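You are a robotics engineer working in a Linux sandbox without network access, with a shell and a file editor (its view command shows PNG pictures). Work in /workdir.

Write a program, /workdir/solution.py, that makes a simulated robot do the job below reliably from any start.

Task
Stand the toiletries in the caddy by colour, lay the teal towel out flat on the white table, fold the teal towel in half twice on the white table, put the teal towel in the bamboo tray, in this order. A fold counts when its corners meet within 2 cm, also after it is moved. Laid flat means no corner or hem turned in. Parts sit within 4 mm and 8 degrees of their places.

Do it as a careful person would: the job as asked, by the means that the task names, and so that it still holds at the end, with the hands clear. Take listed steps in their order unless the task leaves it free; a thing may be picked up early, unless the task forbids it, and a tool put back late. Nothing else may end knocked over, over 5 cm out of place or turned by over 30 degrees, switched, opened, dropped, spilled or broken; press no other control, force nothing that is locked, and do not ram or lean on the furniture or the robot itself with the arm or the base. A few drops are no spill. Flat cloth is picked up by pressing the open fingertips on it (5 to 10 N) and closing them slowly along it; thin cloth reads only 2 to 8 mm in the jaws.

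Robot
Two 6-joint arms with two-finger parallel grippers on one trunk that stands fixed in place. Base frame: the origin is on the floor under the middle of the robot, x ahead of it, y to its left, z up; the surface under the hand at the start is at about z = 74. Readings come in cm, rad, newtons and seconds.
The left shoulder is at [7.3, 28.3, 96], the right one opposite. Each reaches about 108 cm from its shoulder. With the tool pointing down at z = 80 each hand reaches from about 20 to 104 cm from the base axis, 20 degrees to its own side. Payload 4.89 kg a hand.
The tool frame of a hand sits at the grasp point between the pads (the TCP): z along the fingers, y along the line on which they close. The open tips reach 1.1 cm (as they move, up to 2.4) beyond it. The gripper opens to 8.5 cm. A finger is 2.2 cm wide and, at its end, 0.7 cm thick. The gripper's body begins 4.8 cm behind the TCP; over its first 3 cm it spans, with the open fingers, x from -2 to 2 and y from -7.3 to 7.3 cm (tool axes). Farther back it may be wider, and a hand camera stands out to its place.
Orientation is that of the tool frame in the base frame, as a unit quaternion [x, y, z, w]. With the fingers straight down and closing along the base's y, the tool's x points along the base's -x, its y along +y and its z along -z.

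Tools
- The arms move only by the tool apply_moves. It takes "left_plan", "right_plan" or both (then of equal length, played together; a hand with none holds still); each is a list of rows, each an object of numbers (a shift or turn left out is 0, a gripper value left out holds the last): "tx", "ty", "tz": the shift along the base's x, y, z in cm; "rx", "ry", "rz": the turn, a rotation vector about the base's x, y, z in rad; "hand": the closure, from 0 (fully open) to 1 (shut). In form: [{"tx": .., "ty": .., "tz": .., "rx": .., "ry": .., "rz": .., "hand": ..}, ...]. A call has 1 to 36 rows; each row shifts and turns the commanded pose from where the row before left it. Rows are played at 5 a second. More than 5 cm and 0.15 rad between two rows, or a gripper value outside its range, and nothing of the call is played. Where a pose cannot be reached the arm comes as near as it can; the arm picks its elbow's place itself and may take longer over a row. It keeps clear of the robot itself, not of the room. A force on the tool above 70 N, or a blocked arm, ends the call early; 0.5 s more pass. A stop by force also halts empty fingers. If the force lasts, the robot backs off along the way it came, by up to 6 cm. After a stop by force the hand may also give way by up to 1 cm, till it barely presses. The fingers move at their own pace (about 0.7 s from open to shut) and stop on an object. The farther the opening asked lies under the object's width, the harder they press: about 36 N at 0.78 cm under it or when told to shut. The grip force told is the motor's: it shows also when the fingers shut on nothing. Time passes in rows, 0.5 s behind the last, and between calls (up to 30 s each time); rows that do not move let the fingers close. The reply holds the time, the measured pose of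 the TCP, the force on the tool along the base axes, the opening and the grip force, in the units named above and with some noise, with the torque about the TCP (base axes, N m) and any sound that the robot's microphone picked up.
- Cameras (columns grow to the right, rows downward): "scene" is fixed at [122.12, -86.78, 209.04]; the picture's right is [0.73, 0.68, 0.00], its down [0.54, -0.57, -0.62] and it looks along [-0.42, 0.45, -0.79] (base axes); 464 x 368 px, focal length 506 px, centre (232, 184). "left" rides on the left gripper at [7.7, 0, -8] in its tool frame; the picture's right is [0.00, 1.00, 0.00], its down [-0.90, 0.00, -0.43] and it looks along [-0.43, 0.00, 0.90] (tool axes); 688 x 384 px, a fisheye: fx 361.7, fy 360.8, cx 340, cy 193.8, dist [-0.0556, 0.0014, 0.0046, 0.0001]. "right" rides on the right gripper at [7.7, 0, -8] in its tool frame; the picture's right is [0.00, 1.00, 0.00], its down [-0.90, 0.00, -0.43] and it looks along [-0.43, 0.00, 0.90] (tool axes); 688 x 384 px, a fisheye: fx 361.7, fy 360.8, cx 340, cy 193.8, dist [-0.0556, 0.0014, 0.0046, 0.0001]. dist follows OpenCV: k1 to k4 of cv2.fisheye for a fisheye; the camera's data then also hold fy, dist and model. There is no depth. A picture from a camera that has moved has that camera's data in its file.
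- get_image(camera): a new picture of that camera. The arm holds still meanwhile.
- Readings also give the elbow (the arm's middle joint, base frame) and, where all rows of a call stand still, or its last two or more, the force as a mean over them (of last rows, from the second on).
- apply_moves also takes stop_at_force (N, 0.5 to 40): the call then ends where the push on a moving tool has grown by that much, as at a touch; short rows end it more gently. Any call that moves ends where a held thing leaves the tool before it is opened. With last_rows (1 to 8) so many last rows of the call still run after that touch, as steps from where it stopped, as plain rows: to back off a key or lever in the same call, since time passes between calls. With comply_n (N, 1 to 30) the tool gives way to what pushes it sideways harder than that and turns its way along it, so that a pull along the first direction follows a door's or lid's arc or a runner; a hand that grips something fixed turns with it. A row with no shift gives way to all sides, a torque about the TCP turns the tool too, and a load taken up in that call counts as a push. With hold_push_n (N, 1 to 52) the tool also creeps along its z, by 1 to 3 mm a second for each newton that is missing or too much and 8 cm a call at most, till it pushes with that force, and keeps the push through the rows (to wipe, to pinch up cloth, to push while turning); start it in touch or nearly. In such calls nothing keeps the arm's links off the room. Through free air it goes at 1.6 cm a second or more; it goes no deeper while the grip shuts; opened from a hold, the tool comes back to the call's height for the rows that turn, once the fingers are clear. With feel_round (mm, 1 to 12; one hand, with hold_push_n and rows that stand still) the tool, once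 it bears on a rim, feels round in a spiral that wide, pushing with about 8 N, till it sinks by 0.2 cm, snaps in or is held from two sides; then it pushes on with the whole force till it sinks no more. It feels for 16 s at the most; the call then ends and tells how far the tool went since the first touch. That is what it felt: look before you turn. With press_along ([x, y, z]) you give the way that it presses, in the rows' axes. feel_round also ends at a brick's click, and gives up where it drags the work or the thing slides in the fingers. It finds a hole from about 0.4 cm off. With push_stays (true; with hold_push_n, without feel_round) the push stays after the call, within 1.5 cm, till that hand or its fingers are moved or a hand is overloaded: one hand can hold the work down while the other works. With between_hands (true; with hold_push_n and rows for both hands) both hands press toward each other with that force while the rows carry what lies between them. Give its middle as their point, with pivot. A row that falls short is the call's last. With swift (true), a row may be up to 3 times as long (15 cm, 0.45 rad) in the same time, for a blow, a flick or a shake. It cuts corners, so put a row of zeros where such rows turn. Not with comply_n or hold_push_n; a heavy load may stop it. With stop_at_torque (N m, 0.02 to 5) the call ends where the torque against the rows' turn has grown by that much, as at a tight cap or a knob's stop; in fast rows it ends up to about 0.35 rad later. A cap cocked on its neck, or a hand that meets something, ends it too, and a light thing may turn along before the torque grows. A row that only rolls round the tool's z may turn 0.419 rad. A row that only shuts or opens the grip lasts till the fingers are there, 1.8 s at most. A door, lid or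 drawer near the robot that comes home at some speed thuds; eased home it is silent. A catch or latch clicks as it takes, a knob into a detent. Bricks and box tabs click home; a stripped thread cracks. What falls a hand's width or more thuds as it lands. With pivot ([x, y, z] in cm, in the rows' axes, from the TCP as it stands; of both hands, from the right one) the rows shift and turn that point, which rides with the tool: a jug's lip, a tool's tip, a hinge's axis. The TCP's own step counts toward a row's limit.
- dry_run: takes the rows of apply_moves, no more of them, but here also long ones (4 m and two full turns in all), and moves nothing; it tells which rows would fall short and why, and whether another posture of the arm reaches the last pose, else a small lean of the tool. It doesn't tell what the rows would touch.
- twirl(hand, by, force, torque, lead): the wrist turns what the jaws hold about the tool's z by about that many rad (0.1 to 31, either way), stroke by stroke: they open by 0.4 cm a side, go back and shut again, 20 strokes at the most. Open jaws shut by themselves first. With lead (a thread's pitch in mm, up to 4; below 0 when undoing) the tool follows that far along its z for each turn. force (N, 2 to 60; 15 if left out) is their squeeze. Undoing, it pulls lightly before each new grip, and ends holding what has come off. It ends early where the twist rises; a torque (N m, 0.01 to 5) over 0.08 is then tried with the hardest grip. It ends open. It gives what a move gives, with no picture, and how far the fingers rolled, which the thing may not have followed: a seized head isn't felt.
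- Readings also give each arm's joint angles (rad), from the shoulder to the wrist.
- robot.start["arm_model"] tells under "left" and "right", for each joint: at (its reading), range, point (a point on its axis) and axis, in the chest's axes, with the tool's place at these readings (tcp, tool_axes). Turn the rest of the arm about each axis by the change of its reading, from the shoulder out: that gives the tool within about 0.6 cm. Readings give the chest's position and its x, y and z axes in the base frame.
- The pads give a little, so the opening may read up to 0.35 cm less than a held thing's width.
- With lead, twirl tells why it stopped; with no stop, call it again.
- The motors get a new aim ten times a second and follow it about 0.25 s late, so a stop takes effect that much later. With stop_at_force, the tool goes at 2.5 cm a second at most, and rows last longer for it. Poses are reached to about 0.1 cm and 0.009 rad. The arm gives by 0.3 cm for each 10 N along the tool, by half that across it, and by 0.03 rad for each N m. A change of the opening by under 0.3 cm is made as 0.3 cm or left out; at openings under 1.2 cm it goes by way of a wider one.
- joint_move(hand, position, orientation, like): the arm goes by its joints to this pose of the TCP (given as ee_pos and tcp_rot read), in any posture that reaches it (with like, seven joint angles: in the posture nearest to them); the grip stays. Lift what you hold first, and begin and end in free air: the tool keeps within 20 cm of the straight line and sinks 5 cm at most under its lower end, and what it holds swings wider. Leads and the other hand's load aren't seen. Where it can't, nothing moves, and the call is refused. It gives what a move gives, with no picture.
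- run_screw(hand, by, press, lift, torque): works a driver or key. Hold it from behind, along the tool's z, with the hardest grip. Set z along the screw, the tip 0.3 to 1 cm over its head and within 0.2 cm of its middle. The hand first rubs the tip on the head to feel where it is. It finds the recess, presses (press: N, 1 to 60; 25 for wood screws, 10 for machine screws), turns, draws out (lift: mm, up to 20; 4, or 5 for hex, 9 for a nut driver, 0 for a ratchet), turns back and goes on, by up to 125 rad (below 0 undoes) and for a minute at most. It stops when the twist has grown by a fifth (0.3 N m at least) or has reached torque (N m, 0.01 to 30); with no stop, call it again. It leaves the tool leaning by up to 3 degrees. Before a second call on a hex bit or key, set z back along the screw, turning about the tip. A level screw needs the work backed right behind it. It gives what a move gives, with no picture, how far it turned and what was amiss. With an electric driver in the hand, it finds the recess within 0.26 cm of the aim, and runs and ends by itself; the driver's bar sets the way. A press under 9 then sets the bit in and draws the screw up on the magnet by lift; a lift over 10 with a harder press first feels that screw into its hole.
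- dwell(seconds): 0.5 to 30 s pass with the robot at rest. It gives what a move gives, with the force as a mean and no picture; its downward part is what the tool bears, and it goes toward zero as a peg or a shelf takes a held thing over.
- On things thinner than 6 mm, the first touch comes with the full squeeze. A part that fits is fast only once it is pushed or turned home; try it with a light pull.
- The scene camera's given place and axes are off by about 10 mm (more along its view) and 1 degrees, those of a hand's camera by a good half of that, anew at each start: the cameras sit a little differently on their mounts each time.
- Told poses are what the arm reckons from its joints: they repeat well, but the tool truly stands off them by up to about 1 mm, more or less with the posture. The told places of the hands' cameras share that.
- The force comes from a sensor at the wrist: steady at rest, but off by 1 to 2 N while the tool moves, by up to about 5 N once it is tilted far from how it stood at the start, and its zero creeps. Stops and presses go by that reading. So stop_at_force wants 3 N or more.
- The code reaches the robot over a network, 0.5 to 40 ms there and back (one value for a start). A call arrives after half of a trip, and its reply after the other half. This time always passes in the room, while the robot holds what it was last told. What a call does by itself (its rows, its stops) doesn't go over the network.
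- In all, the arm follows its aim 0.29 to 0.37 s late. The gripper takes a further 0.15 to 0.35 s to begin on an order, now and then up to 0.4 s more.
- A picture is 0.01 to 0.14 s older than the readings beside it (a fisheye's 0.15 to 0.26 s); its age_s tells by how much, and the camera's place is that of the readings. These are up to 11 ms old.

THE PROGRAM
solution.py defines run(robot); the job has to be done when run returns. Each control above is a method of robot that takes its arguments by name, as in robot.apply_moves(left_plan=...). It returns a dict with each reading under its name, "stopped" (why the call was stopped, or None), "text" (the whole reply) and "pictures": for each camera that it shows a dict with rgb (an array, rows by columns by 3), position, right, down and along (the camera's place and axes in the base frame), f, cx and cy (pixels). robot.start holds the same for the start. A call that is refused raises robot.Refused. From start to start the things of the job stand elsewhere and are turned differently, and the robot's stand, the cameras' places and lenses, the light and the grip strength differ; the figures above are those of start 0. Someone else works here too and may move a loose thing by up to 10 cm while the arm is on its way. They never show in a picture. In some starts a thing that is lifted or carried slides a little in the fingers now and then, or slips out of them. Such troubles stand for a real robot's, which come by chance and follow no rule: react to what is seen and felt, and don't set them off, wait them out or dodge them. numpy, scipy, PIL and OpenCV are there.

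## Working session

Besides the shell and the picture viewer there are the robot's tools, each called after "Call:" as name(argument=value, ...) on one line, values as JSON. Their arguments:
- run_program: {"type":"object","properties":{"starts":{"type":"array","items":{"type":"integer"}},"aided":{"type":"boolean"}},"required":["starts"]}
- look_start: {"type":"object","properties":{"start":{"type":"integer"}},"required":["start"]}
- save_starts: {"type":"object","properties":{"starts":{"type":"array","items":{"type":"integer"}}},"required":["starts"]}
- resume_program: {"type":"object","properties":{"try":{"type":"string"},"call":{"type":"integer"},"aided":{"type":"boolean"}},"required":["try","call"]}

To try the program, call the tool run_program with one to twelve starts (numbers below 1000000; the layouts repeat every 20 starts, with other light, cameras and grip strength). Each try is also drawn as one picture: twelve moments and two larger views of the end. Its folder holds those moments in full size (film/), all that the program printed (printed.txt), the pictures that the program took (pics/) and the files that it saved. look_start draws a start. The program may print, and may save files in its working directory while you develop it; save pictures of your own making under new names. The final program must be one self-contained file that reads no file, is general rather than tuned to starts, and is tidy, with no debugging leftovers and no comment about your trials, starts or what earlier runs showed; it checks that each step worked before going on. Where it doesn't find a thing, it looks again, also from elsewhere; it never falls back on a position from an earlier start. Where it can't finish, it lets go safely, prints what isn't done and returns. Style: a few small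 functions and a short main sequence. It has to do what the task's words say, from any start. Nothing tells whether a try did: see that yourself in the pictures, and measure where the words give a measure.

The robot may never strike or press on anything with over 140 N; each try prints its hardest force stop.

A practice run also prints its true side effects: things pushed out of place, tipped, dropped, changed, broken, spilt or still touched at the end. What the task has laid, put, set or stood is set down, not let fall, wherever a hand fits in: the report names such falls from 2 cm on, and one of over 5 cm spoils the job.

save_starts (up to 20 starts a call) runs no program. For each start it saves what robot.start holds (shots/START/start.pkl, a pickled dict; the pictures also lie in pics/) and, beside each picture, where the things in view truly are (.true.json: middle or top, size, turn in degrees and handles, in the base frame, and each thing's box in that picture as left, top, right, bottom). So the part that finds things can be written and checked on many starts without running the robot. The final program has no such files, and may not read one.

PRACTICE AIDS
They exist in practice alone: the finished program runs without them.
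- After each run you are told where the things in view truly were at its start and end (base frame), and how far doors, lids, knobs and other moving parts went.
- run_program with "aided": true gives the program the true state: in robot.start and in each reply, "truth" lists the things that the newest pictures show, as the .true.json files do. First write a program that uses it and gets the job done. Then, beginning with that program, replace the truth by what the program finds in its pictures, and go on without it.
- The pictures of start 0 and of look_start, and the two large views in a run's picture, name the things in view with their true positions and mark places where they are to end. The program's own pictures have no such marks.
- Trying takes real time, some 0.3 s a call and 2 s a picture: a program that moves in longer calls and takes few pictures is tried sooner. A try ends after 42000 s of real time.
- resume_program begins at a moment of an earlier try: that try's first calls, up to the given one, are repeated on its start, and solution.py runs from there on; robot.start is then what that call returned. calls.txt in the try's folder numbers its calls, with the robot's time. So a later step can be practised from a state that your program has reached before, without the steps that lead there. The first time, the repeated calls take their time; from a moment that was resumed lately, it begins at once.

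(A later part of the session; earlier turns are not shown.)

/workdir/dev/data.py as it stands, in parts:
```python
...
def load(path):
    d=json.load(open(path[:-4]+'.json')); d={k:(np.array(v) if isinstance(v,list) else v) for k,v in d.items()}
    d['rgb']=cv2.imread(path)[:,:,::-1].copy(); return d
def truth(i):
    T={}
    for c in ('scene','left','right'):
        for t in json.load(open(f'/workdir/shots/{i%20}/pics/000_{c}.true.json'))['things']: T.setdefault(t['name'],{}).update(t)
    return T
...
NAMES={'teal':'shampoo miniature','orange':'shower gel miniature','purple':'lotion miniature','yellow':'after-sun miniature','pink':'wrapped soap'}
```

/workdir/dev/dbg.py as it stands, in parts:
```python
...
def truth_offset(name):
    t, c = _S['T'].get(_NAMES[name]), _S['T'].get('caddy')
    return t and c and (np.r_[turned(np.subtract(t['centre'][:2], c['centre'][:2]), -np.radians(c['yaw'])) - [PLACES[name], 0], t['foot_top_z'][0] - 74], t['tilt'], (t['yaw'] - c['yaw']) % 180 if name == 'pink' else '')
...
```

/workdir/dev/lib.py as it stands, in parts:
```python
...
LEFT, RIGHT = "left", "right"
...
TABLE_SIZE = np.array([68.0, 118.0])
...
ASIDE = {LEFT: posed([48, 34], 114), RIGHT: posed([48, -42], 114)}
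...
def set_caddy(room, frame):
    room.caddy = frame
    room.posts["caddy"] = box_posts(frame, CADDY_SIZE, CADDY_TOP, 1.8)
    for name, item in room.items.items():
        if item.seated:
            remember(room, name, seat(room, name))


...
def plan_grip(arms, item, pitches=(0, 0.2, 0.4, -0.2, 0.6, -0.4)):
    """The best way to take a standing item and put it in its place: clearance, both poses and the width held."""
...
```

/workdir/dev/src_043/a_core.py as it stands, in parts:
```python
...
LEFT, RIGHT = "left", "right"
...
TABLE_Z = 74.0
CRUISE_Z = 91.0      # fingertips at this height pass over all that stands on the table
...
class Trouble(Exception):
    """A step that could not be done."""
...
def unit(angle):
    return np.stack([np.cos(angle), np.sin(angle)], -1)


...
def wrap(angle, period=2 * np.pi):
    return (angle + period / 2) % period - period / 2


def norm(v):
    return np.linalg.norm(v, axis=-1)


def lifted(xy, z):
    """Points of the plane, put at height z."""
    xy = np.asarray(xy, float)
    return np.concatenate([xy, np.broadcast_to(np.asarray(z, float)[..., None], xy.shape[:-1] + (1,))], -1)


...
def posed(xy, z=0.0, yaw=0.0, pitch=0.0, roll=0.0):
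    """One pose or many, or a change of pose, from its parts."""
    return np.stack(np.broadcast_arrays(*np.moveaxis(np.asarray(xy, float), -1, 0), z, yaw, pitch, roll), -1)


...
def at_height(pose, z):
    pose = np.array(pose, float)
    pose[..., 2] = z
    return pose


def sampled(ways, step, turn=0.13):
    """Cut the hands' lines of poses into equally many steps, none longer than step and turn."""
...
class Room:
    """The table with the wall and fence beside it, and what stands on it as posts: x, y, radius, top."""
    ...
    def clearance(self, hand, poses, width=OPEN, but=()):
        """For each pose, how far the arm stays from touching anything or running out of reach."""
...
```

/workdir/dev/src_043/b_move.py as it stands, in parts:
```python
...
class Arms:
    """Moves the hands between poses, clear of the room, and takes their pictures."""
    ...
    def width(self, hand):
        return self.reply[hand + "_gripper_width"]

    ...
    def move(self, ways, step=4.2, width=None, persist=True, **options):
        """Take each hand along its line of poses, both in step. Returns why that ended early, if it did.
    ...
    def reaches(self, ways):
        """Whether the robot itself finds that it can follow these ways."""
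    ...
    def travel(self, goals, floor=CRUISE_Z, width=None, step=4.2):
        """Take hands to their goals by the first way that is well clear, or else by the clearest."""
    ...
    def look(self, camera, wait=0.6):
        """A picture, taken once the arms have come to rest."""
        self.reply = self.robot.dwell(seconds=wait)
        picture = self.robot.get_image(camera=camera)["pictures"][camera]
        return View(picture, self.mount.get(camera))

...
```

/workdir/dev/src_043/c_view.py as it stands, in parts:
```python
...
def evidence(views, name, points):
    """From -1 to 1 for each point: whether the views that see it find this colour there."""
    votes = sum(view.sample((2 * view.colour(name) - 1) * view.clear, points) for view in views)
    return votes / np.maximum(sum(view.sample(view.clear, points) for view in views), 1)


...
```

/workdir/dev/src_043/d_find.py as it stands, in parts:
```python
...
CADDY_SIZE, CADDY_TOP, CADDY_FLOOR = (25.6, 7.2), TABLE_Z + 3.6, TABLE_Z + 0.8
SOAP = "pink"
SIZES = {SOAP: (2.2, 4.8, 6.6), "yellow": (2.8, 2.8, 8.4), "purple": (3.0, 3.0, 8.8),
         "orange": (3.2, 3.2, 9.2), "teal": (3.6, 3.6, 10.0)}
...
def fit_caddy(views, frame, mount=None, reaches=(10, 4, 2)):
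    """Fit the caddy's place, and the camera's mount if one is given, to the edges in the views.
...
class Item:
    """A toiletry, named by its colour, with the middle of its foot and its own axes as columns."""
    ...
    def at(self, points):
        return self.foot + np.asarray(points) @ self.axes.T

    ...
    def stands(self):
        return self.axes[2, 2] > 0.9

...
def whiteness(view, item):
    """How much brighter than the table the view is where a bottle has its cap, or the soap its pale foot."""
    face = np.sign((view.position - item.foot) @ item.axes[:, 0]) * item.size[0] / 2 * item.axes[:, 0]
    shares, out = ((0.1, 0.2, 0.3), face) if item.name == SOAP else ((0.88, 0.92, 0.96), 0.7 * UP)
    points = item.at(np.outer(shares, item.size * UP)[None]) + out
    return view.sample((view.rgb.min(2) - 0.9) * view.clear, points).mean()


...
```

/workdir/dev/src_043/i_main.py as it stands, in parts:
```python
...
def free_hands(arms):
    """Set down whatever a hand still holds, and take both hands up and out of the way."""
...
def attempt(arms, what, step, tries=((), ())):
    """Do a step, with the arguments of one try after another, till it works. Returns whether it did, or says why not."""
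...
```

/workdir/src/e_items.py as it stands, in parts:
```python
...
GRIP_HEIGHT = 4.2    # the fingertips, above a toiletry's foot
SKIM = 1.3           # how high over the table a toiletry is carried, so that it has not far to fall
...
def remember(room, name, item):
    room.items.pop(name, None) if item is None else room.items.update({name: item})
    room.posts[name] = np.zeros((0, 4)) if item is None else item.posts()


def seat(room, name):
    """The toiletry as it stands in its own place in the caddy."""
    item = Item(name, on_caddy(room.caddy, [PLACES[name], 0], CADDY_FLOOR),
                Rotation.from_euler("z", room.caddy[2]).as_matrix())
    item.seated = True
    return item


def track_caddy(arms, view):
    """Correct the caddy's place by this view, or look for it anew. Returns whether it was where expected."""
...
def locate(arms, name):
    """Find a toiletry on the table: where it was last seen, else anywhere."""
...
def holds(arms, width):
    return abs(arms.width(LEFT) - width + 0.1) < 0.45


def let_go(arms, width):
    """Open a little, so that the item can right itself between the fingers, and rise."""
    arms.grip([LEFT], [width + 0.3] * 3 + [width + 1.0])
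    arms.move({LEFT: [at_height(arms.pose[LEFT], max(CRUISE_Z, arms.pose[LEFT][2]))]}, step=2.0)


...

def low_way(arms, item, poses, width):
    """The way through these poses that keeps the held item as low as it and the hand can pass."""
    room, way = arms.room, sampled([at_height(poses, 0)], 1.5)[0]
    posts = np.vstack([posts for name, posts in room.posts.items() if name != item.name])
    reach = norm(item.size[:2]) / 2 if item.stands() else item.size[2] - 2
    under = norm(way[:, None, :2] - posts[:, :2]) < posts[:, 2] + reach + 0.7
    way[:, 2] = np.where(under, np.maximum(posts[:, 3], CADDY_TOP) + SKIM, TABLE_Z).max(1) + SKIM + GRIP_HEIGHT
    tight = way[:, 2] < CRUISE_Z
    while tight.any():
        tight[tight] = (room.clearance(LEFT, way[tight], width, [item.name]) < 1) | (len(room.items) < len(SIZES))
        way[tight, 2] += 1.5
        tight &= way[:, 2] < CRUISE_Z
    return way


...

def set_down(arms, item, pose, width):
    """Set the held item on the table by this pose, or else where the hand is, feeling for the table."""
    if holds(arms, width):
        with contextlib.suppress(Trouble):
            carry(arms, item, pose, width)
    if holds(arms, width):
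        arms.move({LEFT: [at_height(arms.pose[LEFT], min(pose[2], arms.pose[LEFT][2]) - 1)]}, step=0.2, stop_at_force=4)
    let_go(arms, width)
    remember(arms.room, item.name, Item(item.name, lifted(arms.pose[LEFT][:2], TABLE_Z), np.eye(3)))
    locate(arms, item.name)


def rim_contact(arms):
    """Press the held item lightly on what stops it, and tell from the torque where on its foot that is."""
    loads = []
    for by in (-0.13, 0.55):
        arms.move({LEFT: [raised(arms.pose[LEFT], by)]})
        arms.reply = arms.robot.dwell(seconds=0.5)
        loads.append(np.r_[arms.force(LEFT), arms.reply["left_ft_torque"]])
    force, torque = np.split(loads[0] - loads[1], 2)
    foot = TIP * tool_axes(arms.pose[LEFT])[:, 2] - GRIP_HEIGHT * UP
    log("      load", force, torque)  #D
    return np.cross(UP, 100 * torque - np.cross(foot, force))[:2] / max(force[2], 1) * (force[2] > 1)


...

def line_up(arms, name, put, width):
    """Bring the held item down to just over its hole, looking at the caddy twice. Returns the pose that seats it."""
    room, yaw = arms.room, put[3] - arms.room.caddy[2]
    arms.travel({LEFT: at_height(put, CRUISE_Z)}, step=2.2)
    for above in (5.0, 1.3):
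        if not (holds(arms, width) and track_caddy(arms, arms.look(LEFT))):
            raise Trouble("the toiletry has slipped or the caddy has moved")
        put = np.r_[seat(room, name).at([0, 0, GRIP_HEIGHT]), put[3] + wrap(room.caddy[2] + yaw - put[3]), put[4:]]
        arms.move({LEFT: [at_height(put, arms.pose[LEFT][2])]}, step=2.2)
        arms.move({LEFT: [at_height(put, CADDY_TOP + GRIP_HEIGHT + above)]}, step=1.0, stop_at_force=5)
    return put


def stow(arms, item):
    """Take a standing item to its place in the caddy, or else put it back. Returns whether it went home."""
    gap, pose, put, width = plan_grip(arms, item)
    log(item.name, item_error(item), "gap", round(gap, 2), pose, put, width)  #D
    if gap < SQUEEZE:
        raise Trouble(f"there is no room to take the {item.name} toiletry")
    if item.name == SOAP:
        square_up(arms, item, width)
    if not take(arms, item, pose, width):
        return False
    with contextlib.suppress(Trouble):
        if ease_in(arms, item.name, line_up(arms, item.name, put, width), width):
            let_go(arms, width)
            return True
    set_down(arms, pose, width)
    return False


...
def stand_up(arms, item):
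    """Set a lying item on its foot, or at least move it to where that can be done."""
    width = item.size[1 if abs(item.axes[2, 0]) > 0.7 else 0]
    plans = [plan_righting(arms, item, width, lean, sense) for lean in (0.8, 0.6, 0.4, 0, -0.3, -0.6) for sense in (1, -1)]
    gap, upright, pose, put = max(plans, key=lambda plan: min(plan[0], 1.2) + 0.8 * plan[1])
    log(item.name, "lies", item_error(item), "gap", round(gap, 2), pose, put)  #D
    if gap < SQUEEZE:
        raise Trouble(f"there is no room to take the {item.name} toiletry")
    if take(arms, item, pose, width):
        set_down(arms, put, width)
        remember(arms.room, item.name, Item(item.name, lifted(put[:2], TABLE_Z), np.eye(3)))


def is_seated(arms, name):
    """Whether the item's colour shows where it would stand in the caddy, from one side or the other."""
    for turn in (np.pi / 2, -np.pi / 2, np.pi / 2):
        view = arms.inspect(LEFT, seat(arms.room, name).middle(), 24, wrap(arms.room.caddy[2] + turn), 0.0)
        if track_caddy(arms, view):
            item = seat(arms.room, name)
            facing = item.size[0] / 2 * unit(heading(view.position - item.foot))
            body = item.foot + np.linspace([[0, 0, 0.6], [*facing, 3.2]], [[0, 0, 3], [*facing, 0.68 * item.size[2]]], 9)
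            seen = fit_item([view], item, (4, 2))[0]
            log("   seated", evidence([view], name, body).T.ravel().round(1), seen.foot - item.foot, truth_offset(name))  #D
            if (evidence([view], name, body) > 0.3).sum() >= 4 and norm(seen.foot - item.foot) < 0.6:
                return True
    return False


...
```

```bash
cd /workdir && grep -h -A4 " grip " runs/042_start*/log.txt | grep " caddy " | awk '{print $3}' | paste - - | sort -k2 -n | head -30 | tr '\n' ';'; echo; grep -c " away " runs/042_start*/log.txt | tr '\n' ' '
python3 - <<'E'
p='/workdir/src/e_items.py'; s=open(p).read()
old=s[s.index('def low_way('):s.index('def rim_contact(')]
new='''def low_way(room, item, poses, width):
    """The way through these poses, raised where the held item or the hand would not pass."""
    way, posts = sampled([poses], 1.5)[0], np.vstack(list(room.posts.values()))
    reach = norm(item.size[:2]) / 2 if item.stands() else item.size[2] - 2
    under = norm(way[:, None, :2] - posts[:, :2]) < posts[:, 2] + reach + 0.7
    ground = np.where(under, np.maximum(posts[:, 3], CADDY_TOP) + SKIM, TABLE_Z).max(1)
    way[:, 2] = np.maximum(way[:, 2], ground + SKIM + GRIP_HEIGHT)
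    tight = way[:, 2] < CRUISE_Z
    while tight.any():
        tight[tight] = room.clearance(LEFT, way[tight], width) < 1
        way[tight, 2] += 1.5
        tight &= way[:, 2] < CRUISE_Z
    return at_height(way, ndimage.maximum_filter1d(way[:, 2], 3))


def carry(arms, item, goal, width):
    """Take the held item to just over this pose: low, if it is known where all else stands."""
    room, here = arms.room, arms.pose[LEFT]
    room.posts.pop(item.name, None)
    floor = here[2] if len(room.items) == len(SIZES) else CRUISE_Z
    steps = posed(np.r_[[[0, 0]], 8 * unit(room.caddy[2] + np.arange(4) * np.pi / 2)])
    ways = [low_way(room, item, at_height([here, here + out, goal + back, goal], floor), width)
            for out, back in itertools.product(steps, repeat=2)]
    for way in sorted(ways, key=lambda way: (way[:, 2] - TABLE_Z - GRIP_HEIGHT).sum())[:5]:
        if arms.clearance({LEFT: way}, width) > 0.5 and arms.reaches({LEFT: way}):
            arms.move({LEFT: way}, step=1.6, persist=False)
            break
    else:
        log("   high")  #D
        arms.travel({LEFT: at_height(goal, CRUISE_Z)}, step=2.2)
    log("   carried", (way[:, 2] - TABLE_Z - GRIP_HEIGHT).round().astype(int), arms.width(LEFT), arms.pose[LEFT])  #D
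    if arms.reply["stopped"] or not holds(arms, width):
        raise Trouble(f"the {item.name} toiletry has slipped")


def set_down(arms, item, pose, width):
    """Set the held item on the table by this pose, or else where the hand is, and see where it has come to rest."""
    if holds(arms, width):
        with contextlib.suppress(Trouble):
            carry(arms, item, pose, width)
    if holds(arms, width):
        arms.move({LEFT: [at_height(arms.pose[LEFT], min(pose[2], arms.pose[LEFT][2]) - 1)]}, step=0.2, stop_at_force=4)
    let_go(arms, width)
    remember(arms.room, item.name, Item(item.name, lifted(arms.pose[LEFT][:2], TABLE_Z), np.eye(3)))
    locate(arms, item.name)


'''
s=s.replace(old,new)
old=s[s.index('def line_up('):s.index('def stow(')]
new='''def line_up(arms, item, put, width):
    """Bring the held item to just over its hole and look at the caddy from there. Returns the pose that seats it."""
    room, yaw = arms.room, put[3] - arms.room.caddy[2]
    carry(arms, item, put, width)
    for above in (2 * SKIM, 5.0, 9.0):
        arms.move({LEFT: [at_height(put, CADDY_TOP + GRIP_HEIGHT + above)]}, step=1.0, stop_at_force=5)
        view = arms.look(LEFT)
        log("   look", above, fit_caddy([view], room.caddy, reaches=(6, 3, 2))[2])  #D
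        if fit_caddy([view], room.caddy, reaches=(6, 3, 2))[2][0] >= 40:
            break
    if not (holds(arms, width) and track_caddy(arms, view)):
        raise Trouble("the toiletry has slipped or the caddy has moved")
    return np.r_[seat(room, item.name).at([0, 0, GRIP_HEIGHT]), put[3] + wrap(room.caddy[2] + yaw - put[3]), put[4:]]


'''
s=s.replace(old,new)
s=s.replace("line_up(arms, item.name, put, width)","line_up(arms, item, put, width)").replace("    set_down(arms, pose, width)\n","    set_down(arms, item, pose, width)\n")
s=s.replace('''        set_down(arms, put, width)
        remember(arms.room, item.name, Item(item.name, lifted(put[:2], TABLE_Z), np.eye(3)))
''','''        set_down(arms, item, put, width)
''')
s=s.replace('''            if (evidence([view], name, body) > 0.3).sum() >= 4 and norm(seen.foot - item.foot) < 0.6:
''','''            capped = name == SOAP or whiteness(view, item) > 0.1
            if capped and (evidence([view], name, body) > 0.3).sum() >= 4 and norm(seen.foot - item.foot) < 0.6:
''').replace('''"""Whether the item's colour shows where it would stand in the caddy, from one side or the other."""''','''"""Whether the item's colour and cap show where it would stand in the caddy, from one side or the other."""''')
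s=s.replace('seen.foot - item.foot, truth_offset(name))  #D','seen.foot - item.foot, round(whiteness(view, item), 2), truth_offset(name))  #D')
open(p,'w').write(s)
E
cat > dev/main_items.py <<'E'


def run(robot):
    arms = Arms(robot, Room())
    if attempt(arms, "the whole job", survey):
        attempt(arms, "standing the toiletries in the caddy", stand_toiletries)
    free_hands(arms)
E
sh dev/build.sh; cat dev/data.py | head -30; grep -l "left the tool" runs/0[1-4]*/log.txt | while read f; do n=$(awk '/ cloth /{exit} /left the tool/{c++} END{print c+0}' $f); [ $n -gt 0 ] && echo -n "$(echo $f | cut -d/ -f2):$n "; done
```

```text
34	31;50	44;51	44;56	45;57	48;65	49;62	50;67	55;66	56;85	57;90	58;103	60;54	65;61	65;75	65;83	65;103	66;69	66;84	67;79	68;93	68;74	71;56	72;84	72;89	74;47	75;86	75;89	76;53	77;146	79;
runs/042_start76/log.txt:1 runs/042_start77/log.txt:0 runs/042_start78/log.txt:0 runs/042_start79/log.txt:0 runs/042_start80/log.txt:0 runs/042_start81/log.txt:14 runs/042_start82/log.txt:1 runs/042_start83/log.txt:0 runs/042_start84/log.txt:0 runs/042_start85/log.txt:0 runs/042_start86/log.txt:0 runs/042_start87/log.txt:0 import glob, json, numpy as np, cv2
def load(path):
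    d=json.load(open(path[:-4]+'.json')); d={k:(np.array(v) if isinstance(v,list) else v) for k,v in d.items()}
    d['rgb']=cv2.imread(path)[:,:,::-1].copy(); return d
def truth(i):
    T={}
    for c in ('scene','left','right'):
        for t in json.load(open(f'/workdir/shots/{i%20}/pics/000_{c}.true.json'))['things']: T.setdefault(t['name'],{}).update(t)
    return T
def pics(run,i,cam=''): return sorted(glob.glob(f'/workdir/runs/{run}_start{i}/pics/*{cam}.png'))
NAMES={'teal':'shampoo miniature','orange':'shower gel miniature','purple':'lotion miniature','yellow':'after-sun miniature','pink':'wrapped soap'}
010_start1:2 011_start18:4 011_start8:1 011_start9:4 012_start1:1 013_start12:4 013_start18:4 013_start8:1 014_start20:1 014_start21:1 014_start22:1 014_start24:1 014_start25:1 014_start27:1 014_start29:2 031_start58:1 031_start60:2 041_start65:1 041_start71:1 041_start72:2 041_start73:2 041_start75:2 042_start78:1 042_start80:1 042_start83:1 042_start87:2 043_start88:3 043_start89:2 043_start92:1 043_start98:1 
```

```bash
cd /workdir && cat > dev/t_35.py <<'E'
import sys,time,pickle; sys.path.insert(0,'/workdir/dev')
import lib
from lib import *
from data import truth,NAMES
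np.set_printoptions(precision=2,suppress=True,linewidth=200)
lib.log=print
class R:
    Refused=Exception
class A(Arms):
    def reaches(s,w): return True
    def move(s,ways,**k):
        for h in ways: s.pose[h]=np.array(ways[h][-1])
    def width(s,h): return s.w
for st in (0,3,10,16):
    T=truth(st); r=R(); r.start=pickle.load(open(f'/workdir/shots/{st}/start.pkl','rb')); r.start['stopped']=None
    room=Room(); tb=[t for n,t in T.items() if 'table' in n][0]; c=np.array(tb.get('centre',tb.get('top'))[:2]); room.low=c-TABLE_SIZE/2; room.high=c+TABLE_SIZE/2
    a=A(r,room); a.pose[RIGHT]=ASIDE[RIGHT]
    set_caddy(room,np.r_[T['caddy']['centre'][:2],np.radians(T['caddy']['yaw'])])
    for n in SIZES: remember(room,n,Item(n,[*T[NAMES[n]]['centre'][:2],74],Rotation.from_euler('z',np.radians(T[NAMES[n]]['yaw'])).as_matrix()))
    for n in SIZES:
        it=room.items[n]; gap,pose,put,w=plan_grip(a,it); a.pose[LEFT]=pose; a.w=w; t=time.time(); carry(a,it,put,w); print(st,n,round(time.time()-t,2)); remember(room,n,seat(room,n))
E
python3 dev/t_35.py
```

```text
   carried [1 1 1 1 1 1 1 1 1 1 1 1 1 1 1 1 1 1 1 1 1 1 1 6 6 6 6 6 6 6] 2.2 [54.02 16.51 84.4   0.05  0.4   0.  ]
0 pink 0.09
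   carried [1 1 1 1 1 1 1 1 1 6 6 6 6 6 6] 2.8 [53.76 21.51 84.4  -1.31  0.    0.  ]
0 yellow 0.06
   carried [1 1 1 1 1 1 1 1 1 1 1 1 6 6 6 6 6 6] 3.0 [53.5  26.5  84.4  -1.31  0.2   0.  ]
0 purple 0.06
   carried [ 1  1  1  1  1  1  1  1  1  1  1  1  1  1  1  1  6  6  6 12 12 12 12 12 12] 3.2 [53.24 31.49 90.4  -1.05  0.    0.  ]
0 orange 0.07
   carried [1 1 1 1 1 1 1 6 6 6 6 6 6 6] 3.6 [52.98 36.49 84.4  -1.31  0.2   0.  ]
0 teal 0.06
   carried [ 1  1  3  3  3  3  3  3 12 12 12 12 12 12 12  6  6  6] 2.2 [30.6  23.12 84.4  -0.07  0.    0.  ]
3 pink 0.05
   carried [1 1 1 1 1 1 1 1 1 1 1 1 1 1 1 7 7 7 6 6 6 6] 2.8 [30.95 28.11 84.4  -1.31  0.    0.  ]
3 yellow 0.07
   carried [1 1 1 1 3 6 6 6 6 6 6 6] 3.0 [31.3  33.1  84.4   1.05  0.    0.  ]
3 purple 0.09
   carried [ 1  1  1  6  6 13 13 13 13 12 12 12 12 12] 3.2 [31.65 38.09 90.4   1.05  0.    0.  ]
3 orange 0.08
   carried [1 1 1 1 1 1 1 1 1 6 6 6 6 6 6 6] 3.6 [32.   43.08 84.4   1.05  0.    0.  ]
3 teal 0.06
   carried [1 1 1 1 1 1 1 1 6 6 6 6 6 6 6] 2.2 [38.25 26.11 84.4   0.58  0.    0.  ]
10 pink 0.05
   carried [1 1 1 1 1 1 1 1 1 1 6 6 6 6 6 6] 2.8 [35.52 30.31 84.4  -0.79  0.    0.  ]
10 yellow 0.06
   carried [1 1 1 1 1 1 1 1 1 1 1 1 1 1 1 1 1 1 1 6 6 6 6 6 6] 3.0 [32.8  34.5  84.4  -0.52  0.    0.  ]
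10 purple 0.06
   carried [1 1 1 1 1 1 1 1 1 1 1 1 1 1 1 1 1 6 6 6 6 6 6] 3.2 [30.08 38.69 84.4  -0.79  0.2   0.  ]
10 orange 0.09
   carried [1 1 1 1 1 1 1 1 1 1 1 1 1 1 1 1 1 1 6 6 6 6 6 6 6] 3.6 [27.35 42.89 84.4  -1.05  0.4   0.  ]
10 teal 0.07
   carried [1 6 6 6 6 6 6 6 6] 2.2 [41.63 37.5  84.4  -0.02  0.    0.  ]
16 pink 0.03
   carried [1 6 6 6 6 6 6] 2.8 [41.71 42.5  84.4  -1.31  0.    0.  ]
16 yellow 0.05
   carried [1 1 1 1 1 1 1 1 1 1 1 1 1 6 6 6 6 6 6] 3.0 [41.8  47.5  84.4  -1.05  0.    0.  ]
16 purple 0.04
   carried [1 1 1 1 1 1 1 1 1 1 1 1 1 1 1 6 6 6 6 6 6] 3.2 [41.89 52.5  84.4   1.05  0.    0.  ]
16 orange 0.08
   carried [1 1 1 1 1 1 1 1 1 1 1 1 1 1 1 1 1 1 1 1 1 1 1 1 1 1 6 6 6 6 6 6] 3.6 [41.97 57.5  84.4  -1.31  0.    0.  ]
16 teal 0.07
```

```bash
cd /workdir && sed -i 's/room.clearance(LEFT, way\[tight\], width) < 1$/room.clearance(LEFT, way[tight], width) < 0.7/; s/if arms.clearance({LEFT: way}, width) > 0.5 and/if arms.clearance({LEFT: way}, width) > 0.3 and/' src/e_items.py && sh dev/build.sh dev/main_items.py dev/dbg.py && python3 dev/t_35.py | grep -B1 orange | head -8
```

```text
   carried [ 1  1  1  1  1  1  1  1  1  1  1  1  1  1  1  1  6  6  6 12 12 12 12 12 12] 3.2 [53.24 31.49 90.4  -1.05  0.    0.  ]
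0 orange 0.06
--
   carried [ 1  1  1  6  6 13 13 13 13 12 12 12 12 12] 3.2 [31.65 38.09 90.4   1.05  0.    0.  ]
3 orange 0.08
--
   carried [1 1 1 1 1 1 1 1 1 1 1 1 1 1 1 1 1 6 6 6 6 6 6] 3.2 [30.08 38.69 84.4  -0.79  0.2   0.  ]
10 orange 0.09
```

Call:
run_program(starts=[1,8,9,12,18,29,60,72,73,75,87,88], aided=true)

```text
start 1: the program ran to its end; ended at 385 s after 241 calls; force stops 0; side effects: none; picture: runs/044_start1/film.png
truly, at the start (base frame, cm): caddy middle [34.2, 19.7, 75.8], turned -91.0 degrees; shampoo miniature middle [64.4, 23.7, 79.0], turned 173.0 degrees; shower gel miniature middle [54.0, 11.5, 78.6], turned -138.0 degrees; lotion miniature middle [48.0, 21.2, 78.4], turned 62.0 degrees; after-sun miniature middle [63.2, 41.1, 78.2], turned 49.0 degrees; wrapped soap middle [54.4, 24.6, 77.3], turned 26.0 degrees; teal towel middle [36.4, -13.0, 75.9], its own corners [[33.9, -2.1, 74.5], [28.9, -11.0, 74.5], [25.1, -24.7, 74.6], [38.5, -4.5, 80.1]], 29% lying open; white table top [55.0, -10.0, 74.0], turned -90.0 degrees; bamboo tray top [40.0, -47.5, 74.5], turned -90.0 degrees; round vase middle [80.0, 35.0, 81.6], turned -90.0 degrees; bamboo tray middle [40.0, -47.5, 75.2], turned -90.0 degrees
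truly, at the end (base frame, cm): caddy middle [34.2, 19.7, 75.8], turned -91.0 degrees; shampoo miniature middle [34.2, 29.6, 79.8], turned 173.0 degrees; shower gel miniature middle [34.1, 24.7, 79.4], turned -78.0 degrees; lotion miniature middle [34.2, 19.8, 79.2], turned 62.0 degrees; after-sun miniature middle [34.1, 14.7, 79.0], turned 50.0 degrees; wrapped soap middle [34.1, 9.7, 78.1], turned 88.0 degrees; teal towel middle [36.4, -13.0, 75.9], its own corners [[33.9, -2.1, 74.5], [28.9, -11.0, 74.5], [25.1, -24.7, 74.6], [38.5, -4.5, 80.1]], 29% lying open; white table top [55.0, -10.0, 74.0], turned -90.0 degrees; bamboo tray top [40.0, -47.5, 74.5], turned -90.0 degrees; bamboo tray middle [40.0, -47.5, 75.2], turned -90.0 degrees

start 8: the program ran to its end; ended at 509 s after 407 calls; force stops 0; side effects: none; picture: runs/044_start8/film.png
truly, at the start (base frame, cm): caddy middle [35.8, 46.2, 75.8], turned 89.0 degrees; shampoo miniature middle [56.0, 31.4, 79.0], turned -55.0 degrees; shower gel miniature middle [67.6, 39.0, 78.6], turned 170.0 degrees; lotion miniature middle [56.3, 41.3, 78.4], turned 75.0 degrees; after-sun miniature middle [56.5, 21.2, 78.2], turned 27.0 degrees; wrapped soap middle [62.9, 25.0, 77.3], turned 135.0 degrees; teal towel middle [43.8, -6.0, 75.9], its own corners [[42.8, 5.7, 74.6], [36.5, -2.3, 74.8], [29.7, -15.5, 74.4], [46.7, 2.1, 79.3]], 30% lying open; white table top [60.0, 0.0, 74.0], turned -90.0 degrees; bamboo tray top [45.0, -37.5, 74.5], turned -90.0 degrees; round vase middle [85.0, 45.0, 81.6], turned -90.0 degrees
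truly, at the end (base frame, cm): caddy middle [35.8, 46.2, 75.8], turned 89.0 degrees; shampoo miniature middle [35.7, 36.2, 79.8], turned -56.0 degrees; shower gel miniature middle [35.7, 41.1, 79.4], turned 175.0 degrees; lotion miniature middle [35.8, 46.2, 79.2], turned 172.0 degrees; after-sun miniature middle [36.0, 51.2, 79.0], turned 27.0 degrees; wrapped soap middle [36.0, 56.2, 78.1], turned 88.0 degrees; teal towel middle [43.8, -6.0, 75.9], its own corners [[42.8, 5.7, 74.6], [36.5, -2.3, 74.8], [29.7, -15.5, 74.4], [46.7, 2.1, 79.3]], 30% lying open; white table top [60.0, 0.0, 74.0], turned -90.0 degrees; bamboo tray top [45.0, -37.5, 74.5], turned -90.0 degrees; bamboo tray middle [45.0, -37.5, 75.2], turned -90.0 degrees

start 9: the program ran to its end; ended at 343 s after 209 calls; force stops 0; side effects: none; picture: runs/044_start9/film.png
truly, at the start (base frame, cm): caddy middle [35.2, 35.1, 75.8], turned 106.0 degrees; shampoo miniature middle [63.5, 26.8, 79.0], turned -115.0 degrees; shower gel miniature middle [47.3, 28.2, 78.6], turned -176.0 degrees; lotion miniature middle [65.3, 3.9, 78.4], turned -140.0 degrees; after-sun miniature middle [42.8, 18.2, 78.2], turned -154.0 degrees; wrapped soap middle [63.3, 33.5, 77.3], turned -149.0 degrees; teal towel middle [46.4, -16.4, 76.1], its own corners [[43.0, -6.1, 74.5], [38.8, -16.0, 74.4], [35.8, -27.0, 74.7], [47.7, -9.1, 79.5]], 27% lying open; white table top [60.0, -10.0, 74.0], turned -90.0 degrees; bamboo tray top [45.0, -47.5, 74.5], turned -90.0 degrees; round vase middle [85.0, 35.0, 81.6], turned -90.0 degrees
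truly, at the end (base frame, cm): caddy middle [35.2, 35.1, 75.8], turned 106.0 degrees; shampoo miniature middle [38.1, 25.5, 79.8], turned -116.0 degrees; shower gel miniature middle [36.6, 30.4, 79.4], turned -173.0 degrees; lotion miniature middle [35.3, 35.1, 79.2], turned -140.0 degrees; after-sun miniature middle [33.8, 40.0, 79.0], turned -78.0 degrees; wrapped soap middle [32.4, 44.7, 78.1], turned -73.0 degrees; teal towel middle [46.4, -16.4, 76.1], its own corners [[43.0, -6.1, 74.5], [38.8, -16.0, 74.4], [35.8, -27.0, 74.7], [47.7, -9.1, 79.5]], 27% lying open; white table top [60.0, -10.0, 74.0], turned -90.0 degrees; bamboo tray top [45.0, -47.5, 74.5], turned -90.0 degrees; bamboo tray middle [45.0, -47.5, 75.2], turned -90.0 degrees

start 12: the program ran to its end; ended at 704 s after 482 calls; force stops 0; side effects: none; picture: runs/044_start12/film.png
truly, at the start (base frame, cm): caddy middle [41.6, 44.9, 75.8], turned -94.0 degrees; shampoo miniature middle [56.9, 37.8, 79.0], turned -107.0 degrees; shower gel miniature middle [69.2, 25.2, 78.6], turned -72.0 degrees; lotion miniature middle [43.2, 24.3, 78.4], turned 14.0 degrees; after-sun miniature middle [73.5, 46.3, 78.2], turned -161.0 degrees; wrapped soap middle [71.0, 18.6, 77.3], turned -175.0 degrees; teal towel middle [47.2, -4.0, 76.2], its own corners [[43.4, 6.6, 74.6], [39.3, -4.0, 74.4], [37.2, -15.6, 74.6], [48.4, 4.4, 78.3]], 28% lying open; white table top [65.0, 0.0, 74.0], turned -90.0 degrees; bamboo tray top [50.0, -37.5, 74.5], turned -90.0 degrees; bamboo tray middle [50.0, -37.5, 75.2], turned -90.0 degrees
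truly, at the end (base frame, cm): caddy middle [41.6, 44.9, 75.8], turned -94.0 degrees; shampoo miniature middle [42.3, 54.9, 79.8], turned -32.0 degrees; shower gel miniature middle [41.9, 49.9, 79.4], turned -16.0 degrees; lotion miniature middle [41.6, 44.9, 79.2], turned 11.0 degrees; after-sun miniature middle [41.4, 40.0, 79.0], turned -101.0 degrees; wrapped soap middle [41.0, 35.0, 78.1], turned -94.0 degrees; teal towel middle [47.2, -4.0, 76.2], its own corners [[43.4, 6.6, 74.6], [39.3, -4.0, 74.4], [37.2, -15.6, 74.6], [48.4, 4.4, 78.3]], 28% lying open; white table top [65.0, 0.0, 74.0], turned -90.0 degrees; bamboo tray top [50.0, -37.5, 74.5], turned -90.0 degrees; bamboo tray middle [50.0, -37.5, 75.2], turned -90.0 degrees

start 18: the program ran to its end; ended at 498 s after 326 calls; force stops 0; side effects: none; picture: runs/044_start18/film.png
truly, at the start (base frame, cm): caddy middle [45.3, 37.3, 75.8], turned 89.0 degrees; shampoo miniature middle [63.8, 43.8, 79.0], turned -124.0 degrees; shower gel miniature middle [62.3, 27.2, 78.6], turned 53.0 degrees; lotion miniature middle [68.7, 8.4, 78.4], turned -4.0 degrees; after-sun miniature middle [41.3, 17.1, 78.2], turned 111.0 degrees; wrapped soap middle [74.8, 24.5, 77.3], turned -31.0 degrees; teal towel middle [49.2, -9.2, 76.1], its own corners [[43.7, 0.8, 74.5], [41.0, -10.1, 74.5], [40.0, -21.0, 74.6], [45.9, -1.0, 79.2]], 28% lying open; white table top [65.0, -5.0, 74.0], turned -90.0 degrees; bamboo tray top [50.0, -42.5, 74.5], turned -90.0 degrees; bamboo tray middle [50.0, -42.5, 75.2], turned -90.0 degrees
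truly, at the end (base frame, cm): caddy middle [45.3, 37.3, 75.8], turned 89.0 degrees; shampoo miniature middle [45.2, 27.2, 79.8], turned -124.0 degrees; shower gel miniature middle [45.2, 32.3, 79.4], turned 54.0 degrees; lotion miniature middle [45.3, 37.2, 79.2], turned -12.0 degrees; after-sun miniature middle [45.3, 42.3, 79.0], turned 111.0 degrees; wrapped soap middle [45.4, 47.3, 78.1], turned -91.0 degrees; teal towel middle [49.2, -9.2, 76.1], its own corners [[43.7, 0.8, 74.5], [41.0, -10.1, 74.5], [40.0, -21.0, 74.6], [45.9, -1.0, 79.2]], 28% lying open; white table top [65.0, -5.0, 74.0], turned -90.0 degrees; bamboo tray top [50.0, -42.5, 74.5], turned -90.0 degrees; bamboo tray middle [50.0, -42.5, 75.2], turned -90.0 degrees

start 29: the program ran to its end; ended at 455 s after 273 calls; force stops 0; side effects: none; picture: runs/044_start29/film.png
truly, at the start (base frame, cm): caddy middle [35.2, 35.1, 75.8], turned 106.0 degrees; shampoo miniature middle [63.5, 26.8, 79.0], turned -115.0 degrees; shower gel miniature middle [47.3, 28.2, 78.6], turned -176.0 degrees; lotion miniature middle [65.3, 3.9, 78.4], turned -140.0 degrees; after-sun miniature middle [42.8, 18.2, 78.2], turned -154.0 degrees; wrapped soap middle [63.3, 33.5, 77.3], turned -149.0 degrees; teal towel middle [46.4, -16.4, 76.1], its own corners [[43.0, -6.1, 74.5], [38.8, -16.0, 74.4], [35.8, -27.0, 74.7], [47.7, -9.1, 79.5]], 27% lying open; white table top [60.0, -10.0, 74.0], turned -90.0 degrees; bamboo tray top [45.0, -47.5, 74.5], turned -90.0 degrees; round vase middle [85.0, 35.0, 81.6], turned -90.0 degrees; bamboo tray middle [45.0, -47.5, 75.2], turned -90.0 degrees
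truly, at the end (base frame, cm): caddy middle [35.2, 35.1, 75.8], turned 106.0 degrees; shampoo miniature middle [38.0, 25.6, 79.8], turned -113.0 degrees; shower gel miniature middle [36.7, 30.4, 79.4], turned -175.0 degrees; lotion miniature middle [35.2, 35.1, 79.2], turned -143.0 degrees; after-sun miniature middle [33.9, 39.8, 79.0], turned -154.0 degrees; wrapped soap middle [32.3, 44.8, 78.1], turned -74.0 degrees; teal towel middle [46.4, -16.4, 76.1], its own corners [[43.0, -6.1, 74.5], [38.8, -16.0, 74.4], [35.8, -27.0, 74.7], [47.7, -9.1, 79.5]], 27% lying open; white table top [60.0, -10.0, 74.0], turned -90.0 degrees; bamboo tray top [45.0, -47.5, 74.5], turned -90.0 degrees; bamboo tray middle [45.0, -47.5, 75.2], turned -90.0 degrees

start 60: the program ran to its end; ended at 322 s after 210 calls; force stops 0; side effects: none; picture: runs/044_start60/film.png
truly, at the start (base frame, cm): caddy middle [53.5, 26.5, 75.8], turned -87.0 degrees; shampoo miniature middle [44.2, 26.5, 79.0], turned -8.0 degrees; shower gel miniature middle [38.0, 17.0, 78.6], turned -147.0 degrees; lotion miniature middle [75.9, 38.1, 78.4], turned -94.0 degrees; after-sun miniature middle [61.9, 33.8, 78.2], turned 87.0 degrees; wrapped soap middle [68.6, 44.4, 77.3], turned 148.0 degrees; teal towel middle [53.4, -20.9, 76.0], its own corners [[47.6, -11.0, 74.5], [45.4, -21.9, 74.6], [45.0, -33.8, 74.7], [49.4, -13.0, 79.0]], 28% lying open; white table top [70.0, -10.0, 74.0], turned -90.0 degrees; bamboo tray top [55.0, -47.5, 74.5], turned -90.0 degrees; bamboo tray middle [55.0, -47.5, 75.2], turned -90.0 degrees; round vase middle [95.0, 35.0, 81.6], turned -90.0 degrees
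truly, at the end (base frame, cm): caddy middle [53.5, 26.5, 75.8], turned -87.0 degrees; shampoo miniature middle [52.9, 36.5, 79.8], turned -22.0 degrees; shower gel miniature middle [53.3, 31.5, 79.4], turned -147.0 degrees; lotion miniature middle [53.5, 26.4, 79.2], turned -94.0 degrees; after-sun miniature middle [53.7, 21.5, 79.0], turned 87.0 degrees; wrapped soap middle [54.1, 16.6, 78.1], turned -87.0 degrees; teal towel middle [53.4, -20.9, 76.0], its own corners [[47.6, -11.0, 74.5], [45.4, -21.9, 74.6], [45.0, -33.8, 74.7], [49.4, -13.0, 79.0]], 28% lying open; white table top [70.0, -10.0, 74.0], turned -90.0 degrees; bamboo tray top [55.0, -47.5, 74.5], turned -90.0 degrees; bamboo tray middle [55.0, -47.5, 75.2], turned -90.0 degrees

start 72: the program ran to its end; ended at 367 s after 237 calls; force stops 0; side effects: none; picture: runs/044_start72/film.png
truly, at the start (base frame, cm): caddy middle [41.6, 44.9, 75.8], turned -94.0 degrees; shampoo miniature middle [56.9, 37.8, 79.0], turned -107.0 degrees; shower gel miniature middle [69.2, 25.2, 78.6], turned -72.0 degrees; lotion miniature middle [43.2, 24.3, 78.4], turned 14.0 degrees; after-sun miniature middle [73.5, 46.3, 78.2], turned -161.0 degrees; wrapped soap middle [71.0, 18.6, 77.3], turned -175.0 degrees; teal towel middle [47.2, -4.0, 76.2], its own corners [[43.4, 6.6, 74.6], [39.3, -4.0, 74.4], [37.2, -15.6, 74.6], [48.4, 4.4, 78.3]], 28% lying open; white table top [65.0, 0.0, 74.0], turned -90.0 degrees; bamboo tray top [50.0, -37.5, 74.5], turned -90.0 degrees; bamboo tray middle [50.0, -37.5, 75.2], turned -90.0 degrees; round vase middle [90.0, 45.0, 81.6], turned -90.0 degrees
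truly, at the end (base frame, cm): caddy middle [41.6, 44.9, 75.8], turned -94.0 degrees; shampoo miniature middle [42.3, 54.9, 79.8], turned 15.0 degrees; shower gel miniature middle [42.0, 49.8, 79.4], turned -12.0 degrees; lotion miniature middle [41.6, 44.9, 79.2], turned 73.0 degrees; after-sun miniature middle [41.2, 39.9, 79.0], turned -86.0 degrees; wrapped soap middle [41.0, 35.0, 78.1], turned -94.0 degrees; teal towel middle [47.2, -4.0, 76.2], its own corners [[43.4, 6.6, 74.6], [39.3, -4.0, 74.4], [37.2, -15.6, 74.6], [48.4, 4.4, 78.3]], 28% lying open; white table top [65.0, 0.0, 74.0], turned -90.0 degrees; bamboo tray top [50.0, -37.5, 74.5], turned -90.0 degrees; bamboo tray middle [50.0, -37.5, 75.2], turned -90.0 degrees

start 73: the program ran to its end; ended at 755 s after 506 calls; force stops 0; side effects: none; picture: runs/044_start73/film.png
truly, at the start (base frame, cm): caddy middle [37.6, 19.9, 75.8], turned 90.0 degrees; shampoo miniature middle [70.8, 22.2, 79.0], turned -5.0 degrees; shower gel miniature middle [54.2, 38.2, 78.6], turned 139.0 degrees; lotion miniature middle [54.2, 13.8, 78.4], turned 4.0 degrees; after-sun miniature middle [28.5, 25.1, 78.2], turned 3.0 degrees; wrapped soap middle [62.9, 14.2, 77.3], turned -7.0 degrees; teal towel middle [41.0, -12.7, 76.1], its own corners [[37.1, -1.3, 74.6], [32.9, -10.7, 74.6], [32.2, -26.5, 74.3], [41.3, -4.1, 80.0]], 27% lying open; white table top [60.0, -10.0, 74.0], turned -90.0 degrees; bamboo tray top [45.0, -47.5, 74.5], turned -90.0 degrees; round vase middle [85.0, 35.0, 81.6], turned -90.0 degrees; bamboo tray middle [45.0, -47.5, 75.2], turned -90.0 degrees
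truly, at the end (base frame, cm): caddy middle [37.6, 19.9, 75.8], turned 90.0 degrees; shampoo miniature middle [37.6, 9.9, 79.8], turned -5.0 degrees; shower gel miniature middle [37.6, 15.0, 79.4], turned 139.0 degrees; lotion miniature middle [37.6, 19.9, 79.2], turned 4.0 degrees; after-sun miniature middle [37.5, 25.0, 79.0], turned 3.0 degrees; wrapped soap middle [37.5, 29.9, 78.1], turned -90.0 degrees; teal towel middle [41.0, -12.7, 76.1], its own corners [[37.1, -1.3, 74.6], [32.9, -10.7, 74.6], [32.2, -26.5, 74.3], [41.3, -4.1, 80.0]], 27% lying open; white table top [60.0, -10.0, 74.0], turned -90.0 degrees; bamboo tray top [45.0, -47.5, 74.5], turned -90.0 degrees; bamboo tray middle [45.0, -47.5, 75.2], turned -90.0 degrees

start 75: the program ran to its end; ended at 341 s after 210 calls; force stops 0; side effects: none; picture: runs/044_start75/film.png
truly, at the start (base frame, cm): caddy middle [35.9, 23.6, 75.8], turned 73.0 degrees; shampoo miniature middle [43.0, 54.0, 79.0], turned -27.0 degrees; shower gel miniature middle [62.9, 21.8, 78.6], turned 152.0 degrees; lotion miniature middle [54.5, 48.1, 78.4], turned 148.0 degrees; after-sun miniature middle [63.9, 36.9, 78.2], turned -28.0 degrees; wrapped soap middle [48.6, 28.1, 77.3], turned -134.0 degrees; teal towel middle [42.4, -7.0, 76.1], its own corners [[43.0, 4.2, 74.3], [34.8, -3.6, 74.7], [28.5, -12.4, 74.3], [45.7, 0.1, 79.7]], 27% lying open; white table top [60.0, 0.0, 74.0], turned -90.0 degrees; bamboo tray top [45.0, -37.5, 74.5], turned -90.0 degrees; bamboo tray middle [45.0, -37.5, 75.2], turned -90.0 degrees
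truly, at the end (base frame, cm): caddy middle [35.9, 23.6, 75.8], turned 73.0 degrees; shampoo miniature middle [32.9, 14.0, 79.8], turned 18.0 degrees; shower gel miniature middle [34.5, 18.9, 79.4], turned -163.0 degrees; lotion miniature middle [36.0, 23.7, 79.2], turned -167.0 degrees; after-sun miniature middle [37.5, 28.4, 79.0], turned 33.0 degrees; wrapped soap middle [38.9, 33.1, 78.1], turned -108.0 degrees; teal towel middle [42.4, -7.0, 76.1], its own corners [[43.0, 4.2, 74.3], [34.8, -3.6, 74.7], [28.5, -12.4, 74.3], [45.7, 0.1, 79.7]], 27% lying open; white table top [60.0, 0.0, 74.0], turned -90.0 degrees; bamboo tray top [45.0, -37.5, 74.5], turned -90.0 degrees; bamboo tray middle [45.0, -37.5, 75.2], turned -90.0 degrees

start 87: the program ran to its end; ended at 357 s after 232 calls; force stops 0; side effects: none; picture: runs/044_start87/film.png
truly, at the start (base frame, cm): caddy middle [29.0, 18.0, 75.8], turned -79.0 degrees; shampoo miniature middle [42.7, 16.0, 79.0], turned -145.0 degrees; shower gel miniature middle [60.9, 14.6, 78.6], turned 176.0 degrees; lotion miniature middle [54.1, 32.6, 78.4], turned -131.0 degrees; after-sun miniature middle [45.1, 48.3, 78.2], turned -141.0 degrees; wrapped soap middle [67.1, 38.8, 77.3], turned -115.0 degrees; teal towel middle [42.8, -8.0, 76.1], its own corners [[38.9, 2.6, 74.6], [35.0, -7.4, 74.5], [31.5, -17.1, 74.5], [41.9, 0.3, 80.9]], 27% lying open; white table top [55.0, -5.0, 74.0], turned -90.0 degrees; bamboo tray top [40.0, -42.5, 74.5], turned -90.0 degrees; round vase middle [80.0, 40.0, 81.6], turned -90.0 degrees
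truly, at the end (base frame, cm): caddy middle [29.0, 18.0, 75.8], turned -78.0 degrees; shampoo miniature middle [27.0, 27.7, 79.8], turned -146.0 degrees; shower gel miniature middle [28.0, 23.0, 79.4], turned 176.0 degrees; lotion miniature middle [29.0, 18.0, 79.2], turned -130.0 degrees; after-sun miniature middle [30.0, 13.1, 79.0], turned -134.0 degrees; wrapped soap middle [31.1, 8.2, 78.1], turned -78.0 degrees; teal towel middle [42.8, -8.0, 76.1], its own corners [[38.9, 2.6, 74.6], [35.0, -7.4, 74.5], [31.5, -17.1, 74.5], [41.9, 0.3, 80.9]], 27% lying open; white table top [55.0, -5.0, 74.0], turned -90.0 degrees; bamboo tray top [40.0, -42.5, 74.5], turned -90.0 degrees; bamboo tray middle [40.0, -42.5, 75.2], turned -90.0 degrees

start 88: the program ran to its end; ended at 401 s after 326 calls; force stops 0; side effects: none; picture: runs/044_start88/film.png
truly, at the start (base frame, cm): caddy middle [35.8, 46.2, 75.8], turned 89.0 degrees; shampoo miniature middle [56.0, 31.4, 79.0], turned -55.0 degrees; shower gel miniature middle [67.6, 38.9, 78.6], turned 170.0 degrees; lotion miniature middle [56.3, 41.3, 78.4], turned 75.0 degrees; after-sun miniature middle [56.5, 21.2, 78.2], turned 27.0 degrees; wrapped soap middle [62.9, 25.0, 77.3], turned 135.0 degrees; teal towel middle [43.8, -6.0, 75.9], its own corners [[42.8, 5.7, 74.6], [36.5, -2.3, 74.8], [29.6, -15.5, 74.4], [46.7, 2.1, 79.3]], 30% lying open; white table top [60.0, 0.0, 74.0], turned -90.0 degrees; bamboo tray top [45.0, -37.5, 74.5], turned -90.0 degrees; round vase middle [85.0, 45.0, 81.6], turned -90.0 degrees; bamboo tray middle [45.0, -37.5, 75.2], turned -90.0 degrees
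truly, at the end (base frame, cm): caddy middle [35.8, 46.2, 75.8], turned 89.0 degrees; shampoo miniature middle [35.5, 36.3, 79.8], turned -54.0 degrees; shower gel miniature middle [35.8, 41.1, 79.4], turned -151.0 degrees; lotion miniature middle [35.8, 46.2, 79.2], turned 135.0 degrees; after-sun miniature middle [36.0, 51.2, 79.0], turned 26.0 degrees; wrapped soap middle [36.0, 56.2, 78.1], turned 89.0 degrees; teal towel middle [43.8, -6.0, 75.9], its own corners [[42.8, 5.7, 74.6], [36.5, -2.3, 74.8], [29.6, -15.5, 74.4], [46.7, 2.1, 79.3]], 30% lying open; white table top [60.0, 0.0, 74.0], turned -90.0 degrees; bamboo tray top [45.0, -37.5, 74.5], turned -90.0 degrees; bamboo tray middle [45.0, -37.5, 75.2], turned -90.0 degrees
```

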